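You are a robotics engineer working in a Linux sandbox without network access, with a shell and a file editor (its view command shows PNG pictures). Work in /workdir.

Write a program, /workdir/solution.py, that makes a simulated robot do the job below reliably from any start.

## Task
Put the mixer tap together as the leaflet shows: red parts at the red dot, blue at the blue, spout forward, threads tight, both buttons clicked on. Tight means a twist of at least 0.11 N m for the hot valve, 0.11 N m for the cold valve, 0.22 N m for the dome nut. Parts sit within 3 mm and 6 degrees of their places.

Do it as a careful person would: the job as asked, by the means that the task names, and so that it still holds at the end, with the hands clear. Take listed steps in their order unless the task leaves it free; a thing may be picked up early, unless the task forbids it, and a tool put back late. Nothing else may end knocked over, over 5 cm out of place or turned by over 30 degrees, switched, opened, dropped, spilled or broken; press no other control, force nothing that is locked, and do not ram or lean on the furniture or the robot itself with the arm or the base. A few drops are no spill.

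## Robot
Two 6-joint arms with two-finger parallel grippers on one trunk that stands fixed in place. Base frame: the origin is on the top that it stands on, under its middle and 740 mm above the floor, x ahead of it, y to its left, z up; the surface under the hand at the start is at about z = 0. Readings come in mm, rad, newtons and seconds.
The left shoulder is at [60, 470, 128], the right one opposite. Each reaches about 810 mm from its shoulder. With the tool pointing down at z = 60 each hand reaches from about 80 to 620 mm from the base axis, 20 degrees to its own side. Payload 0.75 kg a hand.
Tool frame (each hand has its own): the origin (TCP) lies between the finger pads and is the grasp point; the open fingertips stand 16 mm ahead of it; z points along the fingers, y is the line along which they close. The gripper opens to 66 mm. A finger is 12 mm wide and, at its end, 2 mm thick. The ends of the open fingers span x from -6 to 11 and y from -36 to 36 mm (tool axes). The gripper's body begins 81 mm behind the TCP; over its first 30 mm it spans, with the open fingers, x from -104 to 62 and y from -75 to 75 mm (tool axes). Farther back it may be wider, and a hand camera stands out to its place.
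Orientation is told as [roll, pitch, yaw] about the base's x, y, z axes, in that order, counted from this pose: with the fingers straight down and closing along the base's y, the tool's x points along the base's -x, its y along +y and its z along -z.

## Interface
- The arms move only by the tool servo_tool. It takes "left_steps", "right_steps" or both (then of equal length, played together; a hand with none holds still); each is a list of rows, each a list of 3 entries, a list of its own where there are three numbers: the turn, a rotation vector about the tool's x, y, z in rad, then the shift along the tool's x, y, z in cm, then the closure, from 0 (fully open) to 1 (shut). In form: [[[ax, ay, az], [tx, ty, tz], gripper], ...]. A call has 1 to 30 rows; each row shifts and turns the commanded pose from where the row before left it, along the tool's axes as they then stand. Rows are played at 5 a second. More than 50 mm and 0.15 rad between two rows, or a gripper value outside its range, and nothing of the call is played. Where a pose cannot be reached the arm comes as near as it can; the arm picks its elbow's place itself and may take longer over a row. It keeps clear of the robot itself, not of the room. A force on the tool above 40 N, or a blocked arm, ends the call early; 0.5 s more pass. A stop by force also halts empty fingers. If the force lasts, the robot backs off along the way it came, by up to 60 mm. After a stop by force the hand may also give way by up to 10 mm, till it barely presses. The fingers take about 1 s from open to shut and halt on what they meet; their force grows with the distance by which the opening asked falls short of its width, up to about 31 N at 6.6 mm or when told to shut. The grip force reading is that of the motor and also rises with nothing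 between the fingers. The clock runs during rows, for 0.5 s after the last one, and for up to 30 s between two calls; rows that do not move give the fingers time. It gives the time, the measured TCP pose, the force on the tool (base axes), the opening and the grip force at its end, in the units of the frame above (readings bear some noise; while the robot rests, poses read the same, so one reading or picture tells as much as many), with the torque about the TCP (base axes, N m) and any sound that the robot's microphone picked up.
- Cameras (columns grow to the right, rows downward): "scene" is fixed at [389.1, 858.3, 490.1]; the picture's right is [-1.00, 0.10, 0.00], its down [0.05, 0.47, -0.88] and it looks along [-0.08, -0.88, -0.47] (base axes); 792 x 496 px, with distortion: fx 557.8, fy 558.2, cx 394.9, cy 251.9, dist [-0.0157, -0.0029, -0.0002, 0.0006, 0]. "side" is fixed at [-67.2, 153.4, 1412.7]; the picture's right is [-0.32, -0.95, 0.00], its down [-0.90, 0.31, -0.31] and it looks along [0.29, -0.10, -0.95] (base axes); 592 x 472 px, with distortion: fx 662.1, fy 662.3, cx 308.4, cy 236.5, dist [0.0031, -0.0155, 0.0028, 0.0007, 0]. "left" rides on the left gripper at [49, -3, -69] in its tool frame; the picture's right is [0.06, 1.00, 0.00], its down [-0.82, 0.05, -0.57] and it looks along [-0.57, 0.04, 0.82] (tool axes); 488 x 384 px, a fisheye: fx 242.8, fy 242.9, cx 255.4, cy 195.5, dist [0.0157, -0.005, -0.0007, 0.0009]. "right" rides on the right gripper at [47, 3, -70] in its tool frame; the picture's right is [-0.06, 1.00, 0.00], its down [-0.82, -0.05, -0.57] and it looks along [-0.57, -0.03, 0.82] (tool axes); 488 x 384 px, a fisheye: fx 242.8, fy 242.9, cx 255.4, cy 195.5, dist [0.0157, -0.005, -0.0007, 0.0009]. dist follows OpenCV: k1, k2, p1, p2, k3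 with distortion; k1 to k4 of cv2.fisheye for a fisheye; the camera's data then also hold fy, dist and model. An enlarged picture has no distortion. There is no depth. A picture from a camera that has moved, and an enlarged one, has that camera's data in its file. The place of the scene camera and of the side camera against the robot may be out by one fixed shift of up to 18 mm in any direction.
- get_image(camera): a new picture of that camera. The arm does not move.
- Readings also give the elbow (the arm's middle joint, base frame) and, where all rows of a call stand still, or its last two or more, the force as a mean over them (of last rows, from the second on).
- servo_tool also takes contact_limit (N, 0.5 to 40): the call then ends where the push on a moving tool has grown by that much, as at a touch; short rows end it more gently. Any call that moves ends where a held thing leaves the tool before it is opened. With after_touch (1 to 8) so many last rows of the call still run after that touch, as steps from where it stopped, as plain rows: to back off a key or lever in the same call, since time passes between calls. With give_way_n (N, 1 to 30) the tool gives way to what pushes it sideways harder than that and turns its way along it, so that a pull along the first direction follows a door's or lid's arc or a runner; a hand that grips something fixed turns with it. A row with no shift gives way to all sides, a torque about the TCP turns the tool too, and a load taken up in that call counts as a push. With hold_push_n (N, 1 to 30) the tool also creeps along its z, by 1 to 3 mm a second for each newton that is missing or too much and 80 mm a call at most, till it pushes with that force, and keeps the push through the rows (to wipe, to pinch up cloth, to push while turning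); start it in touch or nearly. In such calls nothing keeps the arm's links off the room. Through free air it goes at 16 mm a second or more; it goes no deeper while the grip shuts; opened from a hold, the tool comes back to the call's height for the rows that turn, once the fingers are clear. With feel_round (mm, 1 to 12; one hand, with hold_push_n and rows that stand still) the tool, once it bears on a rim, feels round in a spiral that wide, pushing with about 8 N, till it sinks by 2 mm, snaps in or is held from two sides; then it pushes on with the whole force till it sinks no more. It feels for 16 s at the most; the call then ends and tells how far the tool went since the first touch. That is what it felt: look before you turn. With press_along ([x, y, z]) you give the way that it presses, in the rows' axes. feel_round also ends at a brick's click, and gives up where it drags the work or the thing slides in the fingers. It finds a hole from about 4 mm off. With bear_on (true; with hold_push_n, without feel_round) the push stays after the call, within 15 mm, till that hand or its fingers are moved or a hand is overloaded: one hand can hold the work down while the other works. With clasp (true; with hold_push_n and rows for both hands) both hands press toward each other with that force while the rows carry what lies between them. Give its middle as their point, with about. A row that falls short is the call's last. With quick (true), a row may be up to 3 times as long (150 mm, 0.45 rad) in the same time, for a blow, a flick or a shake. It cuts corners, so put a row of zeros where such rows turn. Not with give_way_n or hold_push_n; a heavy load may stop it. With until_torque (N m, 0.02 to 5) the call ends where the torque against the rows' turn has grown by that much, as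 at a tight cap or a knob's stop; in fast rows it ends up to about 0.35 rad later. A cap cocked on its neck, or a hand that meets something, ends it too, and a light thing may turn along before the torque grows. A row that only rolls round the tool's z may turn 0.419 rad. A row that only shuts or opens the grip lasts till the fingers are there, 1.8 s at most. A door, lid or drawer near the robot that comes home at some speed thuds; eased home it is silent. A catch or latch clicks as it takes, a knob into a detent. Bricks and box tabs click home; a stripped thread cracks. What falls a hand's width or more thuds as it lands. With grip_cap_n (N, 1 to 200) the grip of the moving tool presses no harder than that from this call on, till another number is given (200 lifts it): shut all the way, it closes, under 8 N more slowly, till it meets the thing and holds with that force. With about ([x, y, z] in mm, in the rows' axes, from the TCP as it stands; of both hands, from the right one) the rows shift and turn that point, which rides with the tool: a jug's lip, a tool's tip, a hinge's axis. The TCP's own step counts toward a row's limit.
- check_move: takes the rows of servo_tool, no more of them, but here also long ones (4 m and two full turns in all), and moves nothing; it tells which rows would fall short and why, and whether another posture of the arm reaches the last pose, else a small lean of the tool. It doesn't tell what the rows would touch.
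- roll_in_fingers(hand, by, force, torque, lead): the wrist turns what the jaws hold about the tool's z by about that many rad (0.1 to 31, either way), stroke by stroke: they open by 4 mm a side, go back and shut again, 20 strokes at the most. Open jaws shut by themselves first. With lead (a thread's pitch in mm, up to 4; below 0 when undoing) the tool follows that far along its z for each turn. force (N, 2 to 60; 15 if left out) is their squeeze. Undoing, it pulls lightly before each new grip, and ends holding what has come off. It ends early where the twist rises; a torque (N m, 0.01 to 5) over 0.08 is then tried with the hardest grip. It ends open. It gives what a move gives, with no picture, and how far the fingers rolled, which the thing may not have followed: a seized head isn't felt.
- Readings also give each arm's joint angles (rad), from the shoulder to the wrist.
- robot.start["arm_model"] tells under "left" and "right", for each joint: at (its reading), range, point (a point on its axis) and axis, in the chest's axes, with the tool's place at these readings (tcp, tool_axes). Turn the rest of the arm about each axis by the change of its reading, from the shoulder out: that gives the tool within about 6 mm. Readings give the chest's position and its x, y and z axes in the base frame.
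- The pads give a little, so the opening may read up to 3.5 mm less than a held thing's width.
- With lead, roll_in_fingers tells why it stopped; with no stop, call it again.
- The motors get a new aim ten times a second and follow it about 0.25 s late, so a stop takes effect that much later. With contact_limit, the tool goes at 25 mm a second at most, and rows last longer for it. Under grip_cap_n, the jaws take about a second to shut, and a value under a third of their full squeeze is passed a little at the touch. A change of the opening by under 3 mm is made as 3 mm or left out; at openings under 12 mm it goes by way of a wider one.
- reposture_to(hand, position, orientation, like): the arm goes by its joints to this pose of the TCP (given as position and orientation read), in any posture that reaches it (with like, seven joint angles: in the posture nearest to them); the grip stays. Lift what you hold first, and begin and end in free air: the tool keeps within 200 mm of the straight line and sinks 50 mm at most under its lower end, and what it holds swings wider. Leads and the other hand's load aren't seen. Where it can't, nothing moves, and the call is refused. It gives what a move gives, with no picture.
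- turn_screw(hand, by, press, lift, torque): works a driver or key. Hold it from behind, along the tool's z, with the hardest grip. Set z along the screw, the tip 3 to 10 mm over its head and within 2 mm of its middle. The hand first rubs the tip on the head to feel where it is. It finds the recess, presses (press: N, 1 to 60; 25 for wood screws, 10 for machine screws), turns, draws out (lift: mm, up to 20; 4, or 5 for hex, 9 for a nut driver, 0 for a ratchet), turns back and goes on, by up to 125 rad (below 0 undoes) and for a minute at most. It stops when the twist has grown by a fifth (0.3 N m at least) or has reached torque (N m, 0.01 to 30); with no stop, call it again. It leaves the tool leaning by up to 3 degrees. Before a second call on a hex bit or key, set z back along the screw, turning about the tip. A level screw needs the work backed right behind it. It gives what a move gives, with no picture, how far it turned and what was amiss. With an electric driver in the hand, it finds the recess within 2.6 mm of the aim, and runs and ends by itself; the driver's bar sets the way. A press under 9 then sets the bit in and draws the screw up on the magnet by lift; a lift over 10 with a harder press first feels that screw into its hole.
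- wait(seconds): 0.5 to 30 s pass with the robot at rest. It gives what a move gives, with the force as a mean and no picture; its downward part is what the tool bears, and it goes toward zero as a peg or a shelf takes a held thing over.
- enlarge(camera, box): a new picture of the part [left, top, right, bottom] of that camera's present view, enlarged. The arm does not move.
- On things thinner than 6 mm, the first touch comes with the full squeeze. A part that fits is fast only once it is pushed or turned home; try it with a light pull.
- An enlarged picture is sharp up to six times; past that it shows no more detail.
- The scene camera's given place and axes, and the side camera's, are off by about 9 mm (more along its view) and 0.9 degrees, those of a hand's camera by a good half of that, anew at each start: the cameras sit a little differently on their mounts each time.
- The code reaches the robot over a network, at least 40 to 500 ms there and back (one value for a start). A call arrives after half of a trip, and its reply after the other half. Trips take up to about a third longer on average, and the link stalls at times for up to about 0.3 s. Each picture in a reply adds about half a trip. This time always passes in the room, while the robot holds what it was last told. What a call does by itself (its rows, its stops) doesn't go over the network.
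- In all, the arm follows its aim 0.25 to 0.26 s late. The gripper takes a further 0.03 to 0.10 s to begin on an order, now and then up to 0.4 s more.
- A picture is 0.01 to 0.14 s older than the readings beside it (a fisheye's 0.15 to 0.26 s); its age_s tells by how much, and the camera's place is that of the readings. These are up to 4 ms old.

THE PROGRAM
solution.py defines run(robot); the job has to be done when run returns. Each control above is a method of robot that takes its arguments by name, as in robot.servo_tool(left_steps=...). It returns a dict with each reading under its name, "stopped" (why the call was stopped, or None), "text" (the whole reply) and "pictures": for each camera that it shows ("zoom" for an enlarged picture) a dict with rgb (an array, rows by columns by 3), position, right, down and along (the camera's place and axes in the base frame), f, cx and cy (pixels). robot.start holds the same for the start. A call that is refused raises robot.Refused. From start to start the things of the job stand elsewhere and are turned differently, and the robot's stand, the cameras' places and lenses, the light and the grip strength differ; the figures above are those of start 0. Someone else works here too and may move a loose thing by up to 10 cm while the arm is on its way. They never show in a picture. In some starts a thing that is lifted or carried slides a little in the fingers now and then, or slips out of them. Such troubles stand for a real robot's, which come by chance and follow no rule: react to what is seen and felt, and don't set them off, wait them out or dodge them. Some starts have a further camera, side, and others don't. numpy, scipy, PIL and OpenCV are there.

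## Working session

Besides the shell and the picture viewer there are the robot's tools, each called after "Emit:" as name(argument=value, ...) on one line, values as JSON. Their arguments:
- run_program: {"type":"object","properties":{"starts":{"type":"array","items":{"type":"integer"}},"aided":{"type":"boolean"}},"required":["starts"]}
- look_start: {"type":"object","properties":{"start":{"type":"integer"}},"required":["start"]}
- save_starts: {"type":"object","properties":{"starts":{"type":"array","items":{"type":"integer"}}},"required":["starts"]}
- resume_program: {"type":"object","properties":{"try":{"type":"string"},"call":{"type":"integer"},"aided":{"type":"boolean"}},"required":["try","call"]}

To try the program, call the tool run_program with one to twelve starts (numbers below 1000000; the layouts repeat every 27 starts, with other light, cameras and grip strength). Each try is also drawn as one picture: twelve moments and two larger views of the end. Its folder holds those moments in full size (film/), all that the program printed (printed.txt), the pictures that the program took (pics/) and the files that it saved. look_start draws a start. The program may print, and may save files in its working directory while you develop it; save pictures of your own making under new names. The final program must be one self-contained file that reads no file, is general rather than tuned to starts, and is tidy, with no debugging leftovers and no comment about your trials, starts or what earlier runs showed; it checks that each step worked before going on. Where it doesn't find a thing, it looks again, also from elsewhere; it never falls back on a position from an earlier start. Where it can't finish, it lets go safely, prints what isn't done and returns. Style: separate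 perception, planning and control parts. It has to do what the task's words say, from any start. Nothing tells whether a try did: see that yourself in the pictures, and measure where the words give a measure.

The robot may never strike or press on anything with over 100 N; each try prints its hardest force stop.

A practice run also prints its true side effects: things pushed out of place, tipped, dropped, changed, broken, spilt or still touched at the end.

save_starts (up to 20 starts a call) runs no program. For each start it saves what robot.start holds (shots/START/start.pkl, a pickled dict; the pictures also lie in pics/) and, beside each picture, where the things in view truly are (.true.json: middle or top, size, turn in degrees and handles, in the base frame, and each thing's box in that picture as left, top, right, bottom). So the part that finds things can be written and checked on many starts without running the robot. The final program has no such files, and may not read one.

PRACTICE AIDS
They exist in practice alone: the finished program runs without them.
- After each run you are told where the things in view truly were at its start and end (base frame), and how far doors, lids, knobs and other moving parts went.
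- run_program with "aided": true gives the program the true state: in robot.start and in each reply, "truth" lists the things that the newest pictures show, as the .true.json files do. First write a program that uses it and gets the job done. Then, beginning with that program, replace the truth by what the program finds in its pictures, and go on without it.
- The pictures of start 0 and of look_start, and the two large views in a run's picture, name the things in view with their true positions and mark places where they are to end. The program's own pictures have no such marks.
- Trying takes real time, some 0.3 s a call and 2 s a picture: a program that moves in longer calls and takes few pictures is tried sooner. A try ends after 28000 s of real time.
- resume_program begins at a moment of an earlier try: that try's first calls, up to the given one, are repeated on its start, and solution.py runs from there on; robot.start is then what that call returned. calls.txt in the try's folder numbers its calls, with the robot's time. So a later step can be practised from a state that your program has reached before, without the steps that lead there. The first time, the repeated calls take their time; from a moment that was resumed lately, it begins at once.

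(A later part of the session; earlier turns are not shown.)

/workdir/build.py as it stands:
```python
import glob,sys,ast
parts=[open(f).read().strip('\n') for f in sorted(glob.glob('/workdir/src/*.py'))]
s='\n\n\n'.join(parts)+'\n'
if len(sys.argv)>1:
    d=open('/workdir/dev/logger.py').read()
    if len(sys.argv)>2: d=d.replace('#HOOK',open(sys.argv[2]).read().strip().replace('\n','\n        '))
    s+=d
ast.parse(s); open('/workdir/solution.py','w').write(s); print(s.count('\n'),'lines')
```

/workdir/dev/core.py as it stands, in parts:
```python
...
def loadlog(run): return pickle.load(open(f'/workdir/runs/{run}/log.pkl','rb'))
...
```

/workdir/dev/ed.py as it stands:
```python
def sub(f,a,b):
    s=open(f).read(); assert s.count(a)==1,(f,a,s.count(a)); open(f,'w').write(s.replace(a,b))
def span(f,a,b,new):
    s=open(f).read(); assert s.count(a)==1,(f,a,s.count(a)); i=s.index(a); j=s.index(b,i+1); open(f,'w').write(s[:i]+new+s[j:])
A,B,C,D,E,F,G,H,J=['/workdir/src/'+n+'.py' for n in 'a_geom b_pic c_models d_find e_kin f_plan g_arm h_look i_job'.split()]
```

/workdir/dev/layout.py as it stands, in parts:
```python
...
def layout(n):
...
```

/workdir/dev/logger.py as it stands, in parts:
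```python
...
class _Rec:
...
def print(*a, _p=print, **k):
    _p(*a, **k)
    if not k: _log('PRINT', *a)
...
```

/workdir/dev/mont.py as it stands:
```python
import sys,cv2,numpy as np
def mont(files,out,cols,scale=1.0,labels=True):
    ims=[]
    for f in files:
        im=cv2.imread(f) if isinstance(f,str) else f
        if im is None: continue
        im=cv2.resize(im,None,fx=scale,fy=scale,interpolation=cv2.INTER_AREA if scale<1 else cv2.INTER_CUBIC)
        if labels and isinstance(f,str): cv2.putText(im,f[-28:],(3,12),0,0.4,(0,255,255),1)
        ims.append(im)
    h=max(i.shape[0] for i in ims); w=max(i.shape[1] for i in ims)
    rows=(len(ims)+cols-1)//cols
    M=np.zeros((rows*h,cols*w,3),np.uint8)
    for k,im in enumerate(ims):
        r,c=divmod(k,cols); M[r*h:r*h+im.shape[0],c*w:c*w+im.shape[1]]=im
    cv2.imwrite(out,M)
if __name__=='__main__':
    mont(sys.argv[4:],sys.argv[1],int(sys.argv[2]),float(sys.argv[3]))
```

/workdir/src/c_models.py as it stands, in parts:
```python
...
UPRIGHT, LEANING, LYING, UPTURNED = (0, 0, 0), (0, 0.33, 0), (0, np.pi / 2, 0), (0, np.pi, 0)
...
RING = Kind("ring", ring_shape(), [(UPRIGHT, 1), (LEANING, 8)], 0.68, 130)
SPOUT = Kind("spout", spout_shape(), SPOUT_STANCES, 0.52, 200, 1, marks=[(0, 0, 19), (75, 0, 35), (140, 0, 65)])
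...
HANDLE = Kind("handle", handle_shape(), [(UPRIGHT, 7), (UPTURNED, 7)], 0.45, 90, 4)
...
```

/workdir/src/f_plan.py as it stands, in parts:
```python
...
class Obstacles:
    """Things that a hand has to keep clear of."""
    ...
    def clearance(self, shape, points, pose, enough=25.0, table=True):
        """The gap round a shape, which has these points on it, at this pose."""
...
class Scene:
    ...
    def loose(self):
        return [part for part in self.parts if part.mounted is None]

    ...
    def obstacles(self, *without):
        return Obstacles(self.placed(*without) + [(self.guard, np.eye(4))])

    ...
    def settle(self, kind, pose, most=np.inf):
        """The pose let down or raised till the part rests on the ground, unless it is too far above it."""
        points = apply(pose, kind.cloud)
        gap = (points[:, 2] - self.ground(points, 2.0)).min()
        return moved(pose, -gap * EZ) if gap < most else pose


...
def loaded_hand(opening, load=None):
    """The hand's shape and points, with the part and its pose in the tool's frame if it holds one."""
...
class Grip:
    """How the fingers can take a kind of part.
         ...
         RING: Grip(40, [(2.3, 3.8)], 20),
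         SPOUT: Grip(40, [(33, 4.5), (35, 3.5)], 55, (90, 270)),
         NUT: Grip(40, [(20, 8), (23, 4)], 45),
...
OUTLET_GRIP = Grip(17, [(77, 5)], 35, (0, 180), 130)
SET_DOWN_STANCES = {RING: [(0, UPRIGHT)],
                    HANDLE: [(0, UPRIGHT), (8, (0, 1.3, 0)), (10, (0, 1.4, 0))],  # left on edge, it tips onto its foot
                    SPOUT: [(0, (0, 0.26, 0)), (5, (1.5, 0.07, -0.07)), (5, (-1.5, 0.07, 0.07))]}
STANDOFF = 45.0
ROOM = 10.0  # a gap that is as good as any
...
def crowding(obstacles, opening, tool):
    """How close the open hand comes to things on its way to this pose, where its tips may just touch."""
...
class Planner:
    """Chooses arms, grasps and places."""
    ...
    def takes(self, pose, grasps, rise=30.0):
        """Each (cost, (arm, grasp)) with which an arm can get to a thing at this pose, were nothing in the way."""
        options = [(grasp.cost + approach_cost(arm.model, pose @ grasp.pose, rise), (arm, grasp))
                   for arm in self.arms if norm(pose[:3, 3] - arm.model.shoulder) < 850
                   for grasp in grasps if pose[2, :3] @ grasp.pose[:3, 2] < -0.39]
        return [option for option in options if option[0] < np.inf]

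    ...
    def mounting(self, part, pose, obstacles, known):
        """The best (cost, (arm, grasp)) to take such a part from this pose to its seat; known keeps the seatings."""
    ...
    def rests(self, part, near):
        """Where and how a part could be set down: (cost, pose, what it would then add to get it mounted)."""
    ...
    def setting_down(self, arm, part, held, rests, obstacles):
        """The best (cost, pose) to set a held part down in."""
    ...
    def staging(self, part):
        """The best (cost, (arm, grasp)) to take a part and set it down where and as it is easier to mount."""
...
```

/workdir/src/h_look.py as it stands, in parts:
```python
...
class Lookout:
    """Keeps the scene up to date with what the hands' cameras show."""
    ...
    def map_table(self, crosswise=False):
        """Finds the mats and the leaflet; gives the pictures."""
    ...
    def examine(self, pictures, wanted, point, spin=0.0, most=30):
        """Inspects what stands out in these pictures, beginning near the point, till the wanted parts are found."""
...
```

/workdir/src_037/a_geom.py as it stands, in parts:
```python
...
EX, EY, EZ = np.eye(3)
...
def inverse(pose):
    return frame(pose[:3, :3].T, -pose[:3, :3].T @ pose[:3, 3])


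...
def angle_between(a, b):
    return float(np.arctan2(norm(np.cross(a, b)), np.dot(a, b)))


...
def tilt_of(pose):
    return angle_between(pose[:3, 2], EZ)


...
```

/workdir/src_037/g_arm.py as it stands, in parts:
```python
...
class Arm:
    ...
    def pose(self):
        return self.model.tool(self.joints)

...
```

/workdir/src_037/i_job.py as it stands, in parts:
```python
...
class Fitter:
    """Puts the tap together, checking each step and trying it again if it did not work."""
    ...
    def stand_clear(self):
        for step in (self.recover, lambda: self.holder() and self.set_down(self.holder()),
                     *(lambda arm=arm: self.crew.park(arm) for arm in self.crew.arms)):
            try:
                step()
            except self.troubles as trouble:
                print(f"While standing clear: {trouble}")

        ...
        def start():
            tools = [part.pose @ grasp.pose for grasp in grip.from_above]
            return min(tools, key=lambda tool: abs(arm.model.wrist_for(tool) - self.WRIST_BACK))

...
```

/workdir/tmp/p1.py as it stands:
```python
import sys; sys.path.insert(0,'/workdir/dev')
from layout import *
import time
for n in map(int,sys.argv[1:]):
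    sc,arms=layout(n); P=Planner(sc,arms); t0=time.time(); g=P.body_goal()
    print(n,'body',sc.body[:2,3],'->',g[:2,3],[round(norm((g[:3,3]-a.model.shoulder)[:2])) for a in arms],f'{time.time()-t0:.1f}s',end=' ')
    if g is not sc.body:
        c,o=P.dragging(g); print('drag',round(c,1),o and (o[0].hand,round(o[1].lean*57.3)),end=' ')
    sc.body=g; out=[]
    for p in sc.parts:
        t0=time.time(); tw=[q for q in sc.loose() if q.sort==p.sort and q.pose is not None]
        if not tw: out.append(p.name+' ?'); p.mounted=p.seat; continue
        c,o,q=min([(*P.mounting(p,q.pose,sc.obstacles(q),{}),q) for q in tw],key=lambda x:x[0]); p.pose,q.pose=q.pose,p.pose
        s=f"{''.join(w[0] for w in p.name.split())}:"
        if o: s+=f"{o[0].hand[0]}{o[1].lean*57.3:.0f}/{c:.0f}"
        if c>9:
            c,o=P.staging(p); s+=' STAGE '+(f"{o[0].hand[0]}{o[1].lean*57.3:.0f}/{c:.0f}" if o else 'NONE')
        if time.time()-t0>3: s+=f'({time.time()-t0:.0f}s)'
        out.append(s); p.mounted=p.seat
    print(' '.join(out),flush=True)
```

```bash
cd /workdir && cat > tmp/mkres.py <<'EOF'
import sys
done,lost,last,upto=sys.argv[1:5]
open('/workdir/tmp/hook_res.py','w').write(f'''
parts = _F.scene.parts
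for p in parts[:{done}]: p.mounted, p.done = p.seat, True
parts[{lost}].last = np.array([{last}], float)
Fitter.draw_in = lambda s: None
Lookout.survey = lambda s: s.examine(s.map_table(), [p for p in s.scene.loose() if p.last is None], np.array([400.0, -300.0, 0.0]), 0.0, 14 - {done})
old_install = Fitter.install
def install(s, p):
    if parts.index(p) > {upto}: raise KeyboardInterrupt
    if not p.done: old_install(s, p)
Fitter.install = install
Fitter.aim_spout = lambda s: None
old_run = Fitter.run
def frun(s):
    try: old_run(s)
    except KeyboardInterrupt: s.stand_clear(); print('END OF TEST')
Fitter.run = frun
''')
EOF
python tmp/mkres.py 0 0 "172,13,122" 0 && python build.py dev tmp/hook_res.py; sed -n 770,782p runs/037_start27/calls.txt; sed -n 348,353p runs/037_start19/calls.txt
```

```text
2567 lines
770 1455.1 s servo_tool
771 1456.5 s servo_tool
772 1457.9 s servo_tool
773 1459.0 s servo_tool
774 1460.2 s servo_tool
775 1461.9 s servo_tool
776 1465.4 s servo_tool
777 1465.7 s get_image
778 1466.0 s enlarge
779 1469.8 s servo_tool
780 1470.0 s get_image
781 1475.4 s servo_tool
782 1477.8 s servo_tool
348 615.3 s servo_tool
349 616.3 s servo_tool
350 617.9 s servo_tool
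351 619.0 s servo_tool
352 620.8 s servo_tool
353 621.0 s get_image
```

Emit:
resume_program(try="037_start5", call=150)

```text
start 5: the program crashed; ended at 313 s after 0 calls; force stops 0; side effects: none; picture: runs/038_start5/film.png
truly, at the start (base frame, mm): tap body middle [316.0, -67.0, 68.0], turned 0.0 degrees; valve shroud middle [524.0, 256.0, 22.0], turned -90.0 degrees; cross handle middle [252.0, 213.0, 18.0], turned -131.0 degrees; glide ring middle [480.0, 314.0, 19.0], turned -89.0 degrees; valve shroud middle [481.0, -338.0, 22.0], turned 20.0 degrees; cross handle middle [140.0, -237.0, 10.0], turned 51.0 degrees; glide ring middle [492.0, -396.0, 19.0], turned -90.0 degrees; check valve middle [319.0, 196.0, 32.0], turned -29.0 degrees; swivel spout middle [368.0, -471.0, 36.0], turned 58.0 degrees; hot valve middle [408.0, 340.0, 19.0], turned 115.0 degrees; hot button middle [220.0, 342.0, 15.0], turned -17.0 degrees; cold valve middle [532.0, -337.0, 19.0], turned -23.0 degrees; cold button middle [217.0, -356.0, 9.0], turned -95.0 degrees; dome nut middle [397.0, 404.0, 23.0], turned 65.0 degrees; drying board middle [376.0, 277.0, 10.0], turned -89.0 degrees; drying board middle [386.0, -361.0, 21.0], turned -90.0 degrees
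truly, at the end (base frame, mm): tap body middle [237.0, -28.0, 68.0], turned -3.0 degrees; valve shroud middle [524.0, 256.0, 22.0], turned -90.0 degrees; cross handle middle [252.0, 213.0, 18.0], turned -131.0 degrees; glide ring middle [480.0, 314.0, 19.0], turned -89.0 degrees; valve shroud middle [481.0, -338.0, 22.0], turned 20.0 degrees; cross handle middle [140.0, -237.0, 10.0], turned 51.0 degrees; glide ring middle [492.0, -396.0, 19.0], turned -90.0 degrees; check valve middle [319.0, 196.0, 32.0], turned -29.0 degrees; swivel spout middle [368.0, -471.0, 36.0], turned 58.0 degrees; hot valve middle [175.0, 47.0, 32.0], turned 44.0 degrees; hot button middle [220.0, 342.0, 15.0], turned -17.0 degrees; cold valve middle [532.0, -337.0, 19.0], turned -23.0 degrees; cold button middle [217.0, -356.0, 9.0], turned -95.0 degrees; dome nut middle [397.0, 404.0, 23.0], turned 65.0 degrees; drying board middle [386.0, -361.0, 21.0], turned -90.0 degrees; drying board middle [376.0, 277.0, 10.0], turned -89.0 degrees
Traceback (most recent call last):
  File "solution.py", line 2546, in run
    _R = _Rec(robot); _F = Fitter(_R)
                           ~~~~~~^^^^
  File "solution.py", line 2073, in __init__
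    self.crew = Crew(robot)
                ~~~~^^^^^^^
  File "solution.py", line 1785, in __init__
    self.arms = [Arm(robot, hand) for hand in ("left", "right")]
                 ~~~^^^^^^^^^^^^^
  File "solution.py", line 1580, in __init__
    self.model = ArmModel(robot.start, hand)
                 ~~~~~~~~^^^^^^^^^^^^^^^^^^^
  File "solution.py", line 1008, in __init__
    self.lens = Picture(start["pictures"][hand])
                        ~~~~~~~~~~~~~~~~~^^^^^^
KeyError: 'left'
```

```bash
cd /workdir && python - <<'EOF'
import sys; sys.path.insert(0,'/workdir/dev')
from ed import *
sub('/workdir/dev/logger.py','''    _R = _Rec(robot); _F''','''    for h in ('left', 'right'):
        if h not in robot.start['pictures']: robot.start['pictures'].update(robot.get_image(camera=h)['pictures'])
    _R = _Rec(robot); _F''')
EOF
python build.py dev tmp/hook_res.py
```

```text
2569 lines
```

Emit:
resume_program(try="037_start5", call=150)

```text
start 5: the program ran to its end; ended at 646 s after 155 calls; force stops 0; side effects: none; picture: runs/039_start5/film.png
truly, at the start (base frame, mm): tap body middle [316.0, -67.0, 68.0], turned 0.0 degrees; valve shroud middle [524.0, 256.0, 22.0], turned -90.0 degrees; cross handle middle [252.0, 213.0, 18.0], turned -131.0 degrees; glide ring middle [480.0, 314.0, 19.0], turned -89.0 degrees; valve shroud middle [481.0, -338.0, 22.0], turned 20.0 degrees; cross handle middle [140.0, -237.0, 10.0], turned 51.0 degrees; glide ring middle [492.0, -396.0, 19.0], turned -90.0 degrees; check valve middle [319.0, 196.0, 32.0], turned -29.0 degrees; swivel spout middle [368.0, -471.0, 36.0], turned 58.0 degrees; hot valve middle [408.0, 340.0, 19.0], turned 115.0 degrees; hot button middle [220.0, 342.0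, 15.0], turned -17.0 degrees; cold valve middle [532.0, -337.0, 19.0], turned -23.0 degrees; cold button middle [217.0, -356.0, 9.0], turned -95.0 degrees; dome nut middle [397.0, 404.0, 23.0], turned 65.0 degrees; drying board middle [376.0, 277.0, 10.0], turned -89.0 degrees; drying board middle [386.0, -361.0, 21.0], turned -90.0 degrees
truly, at the end (base frame, mm): tap body middle [236.0, -24.0, 68.0], turned -5.0 degrees; valve shroud middle [524.0, 256.0, 22.0], turned -90.0 degrees; cross handle middle [252.0, 213.0, 18.0], turned -131.0 degrees; glide ring middle [480.0, 314.0, 19.0], turned -89.0 degrees; valve shroud middle [481.0, -338.0, 22.0], turned 20.0 degrees; cross handle middle [140.0, -237.0, 10.0], turned 51.0 degrees; glide ring middle [492.0, -396.0, 19.0], turned -90.0 degrees; check valve middle [319.0, 196.0, 32.0], turned -29.0 degrees; swivel spout middle [368.0, -471.0, 36.0], turned 58.0 degrees; hot valve middle [146.0, -16.0, 99.0], turned -35.0 degrees; hot button middle [220.0, 342.0, 15.0], turned -17.0 degrees; cold valve middle [532.0, -337.0, 19.0], turned -23.0 degrees; cold button middle [217.0, -356.0, 9.0], turned -95.0 degrees; dome nut middle [397.0, 404.0, 23.0], turned 65.0 degrees; drying board middle [386.0, -361.0, 21.0], turned -90.0 degrees; drying board middle [376.0, 277.0, 10.0], turned -89.0 degrees
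END OF TEST
calls 153 real 387 s
```

```bash
cd /workdir && grep -E "PRINT|pick|=====|on tap" runs/039_start5/log.txt | cut -c1-160; python tmp/mkres.py 4 4 "340,-76,157" 4 && python build.py dev tmp/hook_res.py
```

```text
[72 499s] ===== install hot valve real 219
[72 499s]  pick hot valve right at [176.9  72.2   5.8] tilt 44 hold (26, 6) lean 35 open 40
[97 540s]   on tap hot valve [ 0.  -0.1  5.9] tilt 0.2 yaw -60
[151 639s]   on tap hot valve [-0.1  0.   0.1] tilt 0.3 yaw -60
[153 646s] PRINT END OF TEST
[153 646s] PRINT calls 153 real 387 s
2569 lines
```

Emit:
resume_program(try="037_start19", call=351)

```text
start 19: the program ran to its end; ended at 3177 s after 619 calls; force stops 0; side effects: none; picture: runs/040_start19/film.png
truly, at the start (base frame, mm): tap body middle [331.0, 43.0, 68.0], turned -165.0 degrees; valve shroud middle [395.0, 362.0, 22.0], turned -15.0 degrees; cross handle middle [121.0, 351.0, 10.0], turned -9.0 degrees; glide ring middle [489.0, 398.0, 19.0], turned -93.0 degrees; valve shroud middle [411.0, -172.0, 22.0], turned -158.0 degrees; cross handle middle [220.0, -180.0, 18.0], turned 36.0 degrees; glide ring middle [467.0, -240.0, 19.0], turned -74.0 degrees; check valve middle [368.0, 469.0, 32.0], turned 23.0 degrees; swivel spout middle [343.0, -320.0, 51.0], turned -74.0 degrees; hot valve middle [515.0, 265.0, 19.0], turned -105.0 degrees; hot button middle [307.0, 344.0, 15.0], turned 61.0 degrees; cold valve middle [481.0, -180.0, 19.0], turned 77.0 degrees; cold button middle [265.0, -289.0, 15.0], turned -166.0 degrees; dome nut middle [495.0, 493.0, 22.0], turned 18.0 degrees; drying board middle [356.0, -233.0, 21.0], turned -74.0 degrees; drying board middle [383.0, 367.0, 10.0], turned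 -93.0 degrees
truly, at the end (base frame, mm): tap body middle [240.0, 19.0, 68.0], turned -163.0 degrees; valve shroud middle [395.0, 362.0, 22.0], turned -15.0 degrees; cross handle middle [121.0, 351.0, 10.0], turned -9.0 degrees; glide ring middle [240.0, 19.0, 78.0], turned -148.0 degrees; valve shroud middle [411.0, -173.0, 22.0], turned -158.0 degrees; cross handle middle [220.0, -180.0, 18.0], turned 36.0 degrees; glide ring middle [467.0, -240.0, 19.0], turned -74.0 degrees; check valve middle [240.0, 19.0, 124.0], turned -49.0 degrees; swivel spout middle [304.0, -3.0, 60.0], turned 33.0 degrees; hot valve middle [326.0, 45.0, 99.0], turned 48.0 degrees; hot button middle [307.0, 344.0, 15.0], turned 61.0 degrees; cold valve middle [154.0, -7.0, 99.0], turned -40.0 degrees; cold button middle [265.0, -289.0, 15.0], turned -166.0 degrees; dome nut middle [495.0, 493.0, 22.0], turned 18.0 degrees; drying board middle [383.0, 367.0, 10.0], turned -93.0 degrees; drying board middle [356.0, -234.0, 21.0], turned -75.0 degrees
Trying again: no hand can take the spout to its place
Trying again: no hand can take the spout to its place
Trying again: the spout is not to be found
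Trying again: the spout is not to be found
Trying again: the spout is not to be found
Trying again: the spout is not to be found
Trying again: the spout is not to be found
Trying again: the spout is not to be found
Trying again: the spout is not to be found
Trying again: the spout is not to be found
Trying again: the spout is not to be found
Trying again: the spout is not to be found
Trying again: the spout is not to be found
Giving up: the spout is not to be found
Not done: spout, upper glide ring, dome nut, hot shroud, cold shroud, hot handle, cold handle, hot button, cold button
calls 617 real 4143 s
```

```bash
cd /workdir && grep -E "spout', arr|PRINT" runs/040_start19/log.txt | cut -c1-190 | head; ls runs/040_start19/fits | grep -v NO | grep spout; f=$(ls runs/040_start19/fits/*_spout.jpg | grep -v NO | head -2); python dev/mont.py tmp/m.png 2 1.3 $f runs/040_start19/film/11_*.png
```

```text
[84 919s] inspect [344.1 -83.7  20. ] -> ('spout', array([344.1, -82.1,  41.8]), 131) ['spout 0.60 239', 'shroud 0.40 88', 'nut 0.37 97']
[84 919s] PRINT Trying again: no hand can take the spout to its place
[349 2144s] inspect [297.4  29.5  50. ] -> ('spout', array([344. , -81.9,  42.1]), 131) ['spout 0.61 246', 'shroud 0.37 96', 'nut 0.27 87']
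[349 2144s] PRINT Trying again: no hand can take the spout to its place
[604 3142s] PRINT Trying again: the spout is not to be found
[605 3161s] PRINT Trying again: the spout is not to be found
[606 3162s] PRINT Trying again: the spout is not to be found
[607 3163s] PRINT Trying again: the spout is not to be found
[608 3164s] PRINT Trying again: the spout is not to be found
[609 3165s] PRINT Trying again: the spout is not to be found
0084_spout.jpg
0349_spout.jpg
```

View /workdir/tmp/m.png

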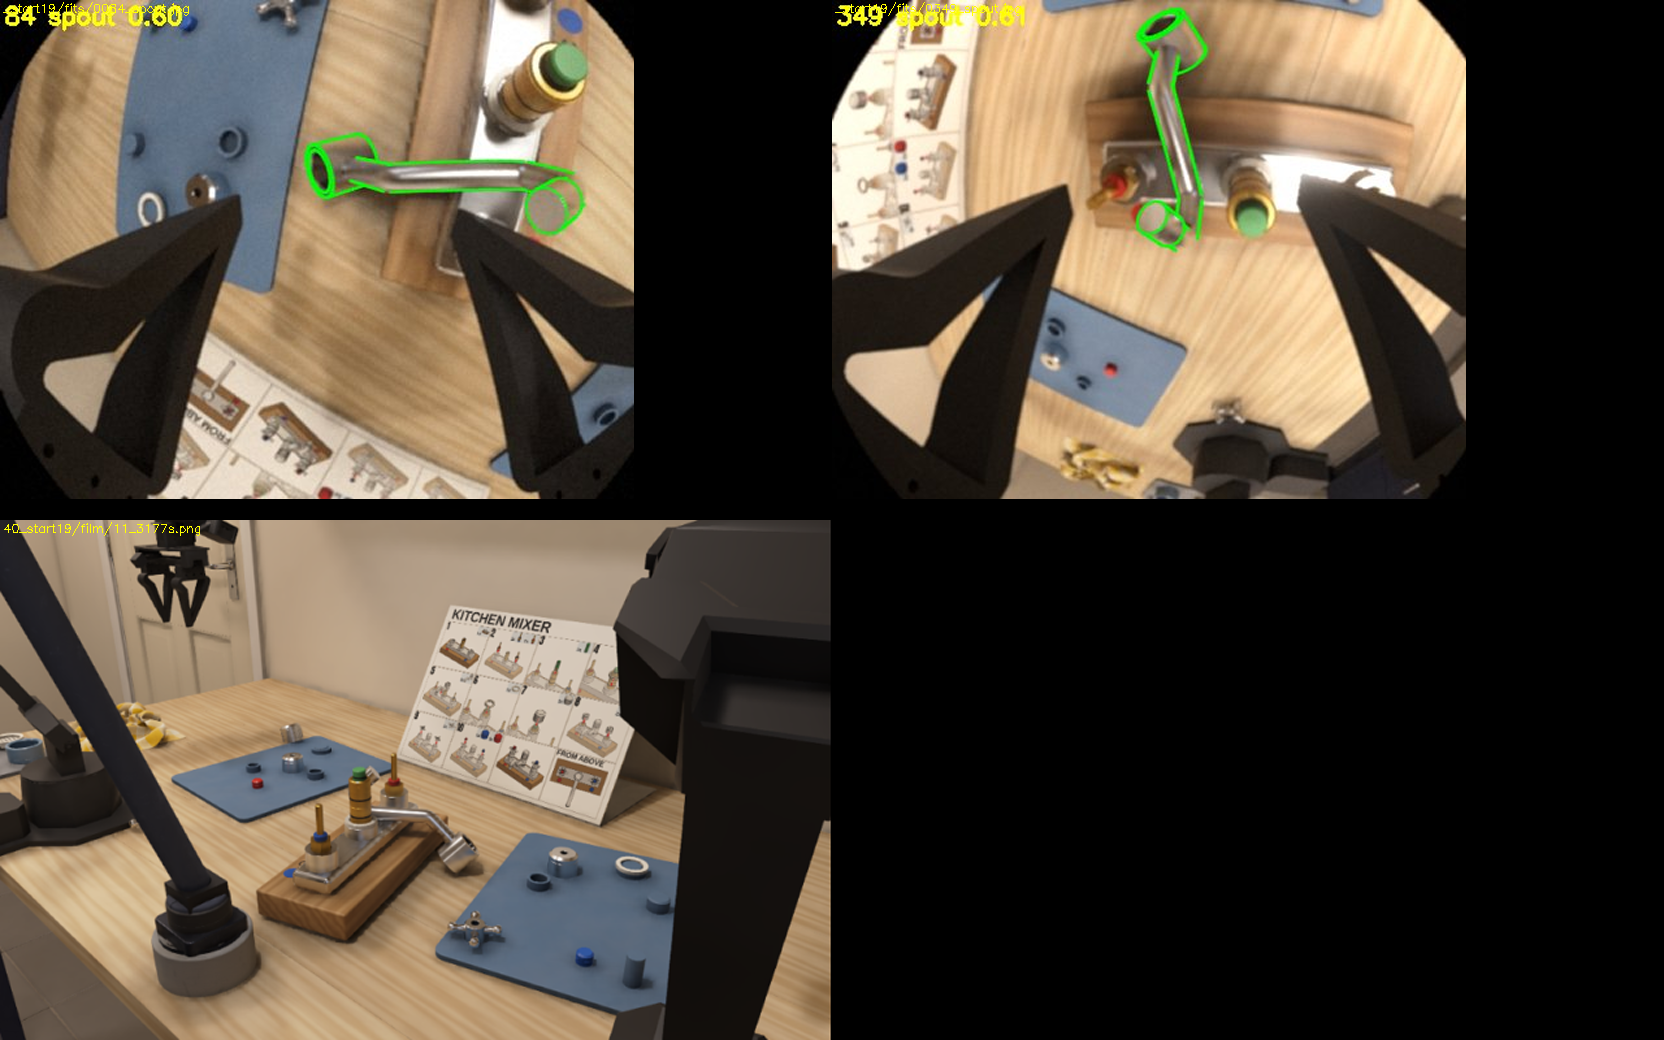

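```bash
cd /workdir && python - <<'EOF'
import sys; sys.path.insert(0,'/workdir/dev')
from ed import *
sub(F,"SPOUT: Grip(40, [(33, 4.5), (35, 3.5)], 55","SPOUT: Grip(40, [(33, 4.5), (35, 3.5), (4, 3.5)], 55")
EOF
cat > tmp/p3.py <<'EOF'
import sys; sys.path.insert(0,'/workdir/dev')
from layout import *
import time
d=loadlog('040_start19'); f=[f for f in d['fits'] if f[0]=='find' and f[2]=='spout' and abs(f[5][0,3]-344)<2][0]
sc,arms=layout(19); P=Planner(sc,arms); sc.body=d['body']
for p in sc.parts[:4]: p.mounted=p.seat; p.pose=None
p=sc.spout; p.pose=f[5]; t0=time.time()
for k in range(3):
    c,o=P.mounting(p,p.pose,sc.obstacles(p),{}); print('mount',c,o and (o[0].hand,o[1].hold,o[1].lean*57.3))
    if c<10: break
    c,o=P.staging(p); print('stage',c)
    if not o: break
    arm,g=o; c2,q=P.setting_down(arm,p,inverse(g.pose),P.rests(p,p.pose[:3,3]),sc.obstacles(p))
    print(f'{arm.hand} hold {g.hold} lean {g.lean*57.3:.0f} open {g.opening} -> tilt {tilt_of(q)*57.3:.0f} at {q[:3,3]} slant {angle_between((q@g.pose)[:3,2],-EZ)*57.3:.0f}',f'{time.time()-t0:.0f}s')
    p.pose=q
EOF
timeout 500 python tmp/p3.py; timeout 300 python tmp/p1.py 0 4 19
```

```text
mount inf None
stage inf
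0 body [351. -45.] -> [220. -20.] [515, 478] 0.0s drag 0.4 ('right', 0) hv:l65/6 cv:r65/10 STAGE r100/8(9s) cv:l-10/0 lgr:l0/0 s:r35/6 ugr:r0/0 dn:l-10/0 hs:l-10/0 cs:r-20/1 hh:r0/0 ch:l0/0 hb:l-10/1 cb:r0/1
4 body [371.   7.] -> [220.  20.] [478, 515] 0.0s drag 1.2 ('left', -10) hv:l45/6 cv: STAGE r100/13(3s) cv:l-55/9 lgr:r0/0 s:r10/1 ugr:l0/0 dn:l-10/1 hs:l0/0 cs:r-10/0 hh:l0/0 ch:r0/0 hb:l0/1 cb:r20/2
19 body [331.  43.] -> [230.  10.] [490, 509] 0.0s drag 0.6 ('left', 0) hv:l45/5 cv:r65/8 cv:l0/0 lgr:r0/0 s:r0/1 ugr:l0/0 dn:l0/0 hs:l0/0 cs:r0/0 hh:r-10/1 ch:l20/2 hb:l0/1 cb:r0/1
```

```bash
cd /workdir && cat >> tmp/p3.py <<'EOF'
pose=sc.settle(SPOUT,p.pose,4); print(pose); ob=sc.obstacles(p); it=Obstacles([(SPOUT.shape,pose)])
G=Grip(40,[(33,4.5),(4,3.5),(19,6),(10,6)],55,range(0,360,30))
rows=[]
rests=P.rests(p,p.pose[:3,3]); known={}
for c,(arm,g) in P.takes(pose,G.grasps):
    tool=pose@g.pose; cr=crowding(ob,g.opening,tool); s=it.clearance(*loaded_hand(g.opening),tool,3,table=False)
    if cr<np.inf and s>=0: rows.append((c+cr,arm,g))
for c,arm,g in sorted(rows,key=lambda r:r[0])[:40]:
    k=(arm,g.hold,g.lean,g.azimuth)
    if k in known: continue
    known[k]=1; c2,q=P.setting_down(arm,p,inverse(g.pose),rests,ob)
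    print(f'{c:.1f} {arm.hand} {g.hold} az {g.azimuth*57.3:.0f} lean {g.lean*57.3:.0f} -> {c2:.1f}',q is not None and round(tilt_of(q)*57.3))
EOF
timeout 500 python tmp/p3.py
```

```text
mount inf None
stage inf
[[ -0.2    0.82  -0.54 344.1 ]
 [  0.7    0.51   0.51 -82.08]
 [  0.69  -0.28  -0.67  40.85]
 [  0.     0.     0.     1.  ]]
3.3 right (33, 4.5) az 0 lean 135 -> inf False
3.5 right (4, 3.5) az 330 lean 125 -> inf False
3.5 right (33, 4.5) az 330 lean 160 -> inf False
3.5 right (4, 3.5) az 330 lean 135 -> inf False
3.6 right (4, 3.5) az 330 lean 115 -> inf False
3.9 right (4, 3.5) az 0 lean 135 -> inf False
4.0 left (4, 3.5) az 330 lean 115 -> inf False
4.1 right (4, 3.5) az 0 lean 125 -> inf False
4.2 right (33, 4.5) az 0 lean 160 -> inf False
4.3 right (19, 6) az 330 lean 125 -> inf False
4.3 right (4, 3.5) az 330 lean 160 -> inf False
4.4 right (19, 6) az 330 lean 135 -> inf False
4.4 right (4, 3.5) az 300 lean 160 -> inf False
4.6 right (4, 3.5) az 0 lean 160 -> inf False
4.7 right (19, 6) az 0 lean 135 -> inf False
4.7 right (4, 3.5) az 300 lean 135 -> inf False
4.7 left (19, 6) az 0 lean 125 -> inf False
4.7 right (4, 3.5) az 150 lean -135 -> inf False
4.8 right (19, 6) az 0 lean 125 -> inf False
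4.8 left (4, 3.5) az 0 lean 115 -> inf False
4.9 right (4, 3.5) az 300 lean 170 -> inf False
4.9 right (4, 3.5) az 270 lean 160 -> inf False
4.9 right (4, 3.5) az 330 lean 170 -> inf False
5.1 right (4, 3.5) az 270 lean 170 -> inf False
5.1 right (10, 6) az 330 lean 125 -> inf False
5.1 right (4, 3.5) az 0 lean 170 -> inf False
5.1 right (19, 6) az 330 lean 160 -> inf False
5.2 right (10, 6) az 330 lean 135 -> inf False
5.2 left (10, 6) az 330 lean 115 -> inf False
5.2 right (10, 6) az 330 lean 115 -> inf False
5.2 right (4, 3.5) az 30 lean 160 -> inf False
```

```bash
cd /workdir && python - <<'EOF'
import sys; sys.path.insert(0,'/workdir/dev')
from ed import *
span(F,"SET_DOWN_STANCES = {","STANDOFF = 45.0",'''SET_DOWN_STANCES = {  # each with its cost; from the dearest ones the part tips over into a better stance
    RING: [(0, UPRIGHT)],
    HANDLE: [(0, UPRIGHT), (8, (0, 1.3, 0)), (10, (0, 1.4, 0))],
    SPOUT: [(0, (0, 0.26, 0)), (5, (1.5, 0.07, -0.07)), (5, (-1.5, 0.07, 0.07)), (12, (2.1, 0, 0)), (12, (-2.1, 0, 0))]}
''')
EOF
sed -i '/^pose=sc.settle(SPOUT/,$d' tmp/p3.py; timeout 400 python tmp/p3.py
```

```text
mount inf None
stage 21.932130272344356
right hold (4, 3.5) lean 160 open 56 -> tilt 120 at [210.75 178.23  47.26] slant 40 2s
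mount 9.191344183435891 ('left', (33, 4.5), np.float64(55.004051376601296))
```

```bash
cd /workdir && python build.py && python -m pyflakes solution.py 2>&1 | head; awk 'length>125' solution.py | wc -l; cp solution.py tmp/clean_041.py
```

```text
2422 lines
python3.13: No module named pyflakes
3
```

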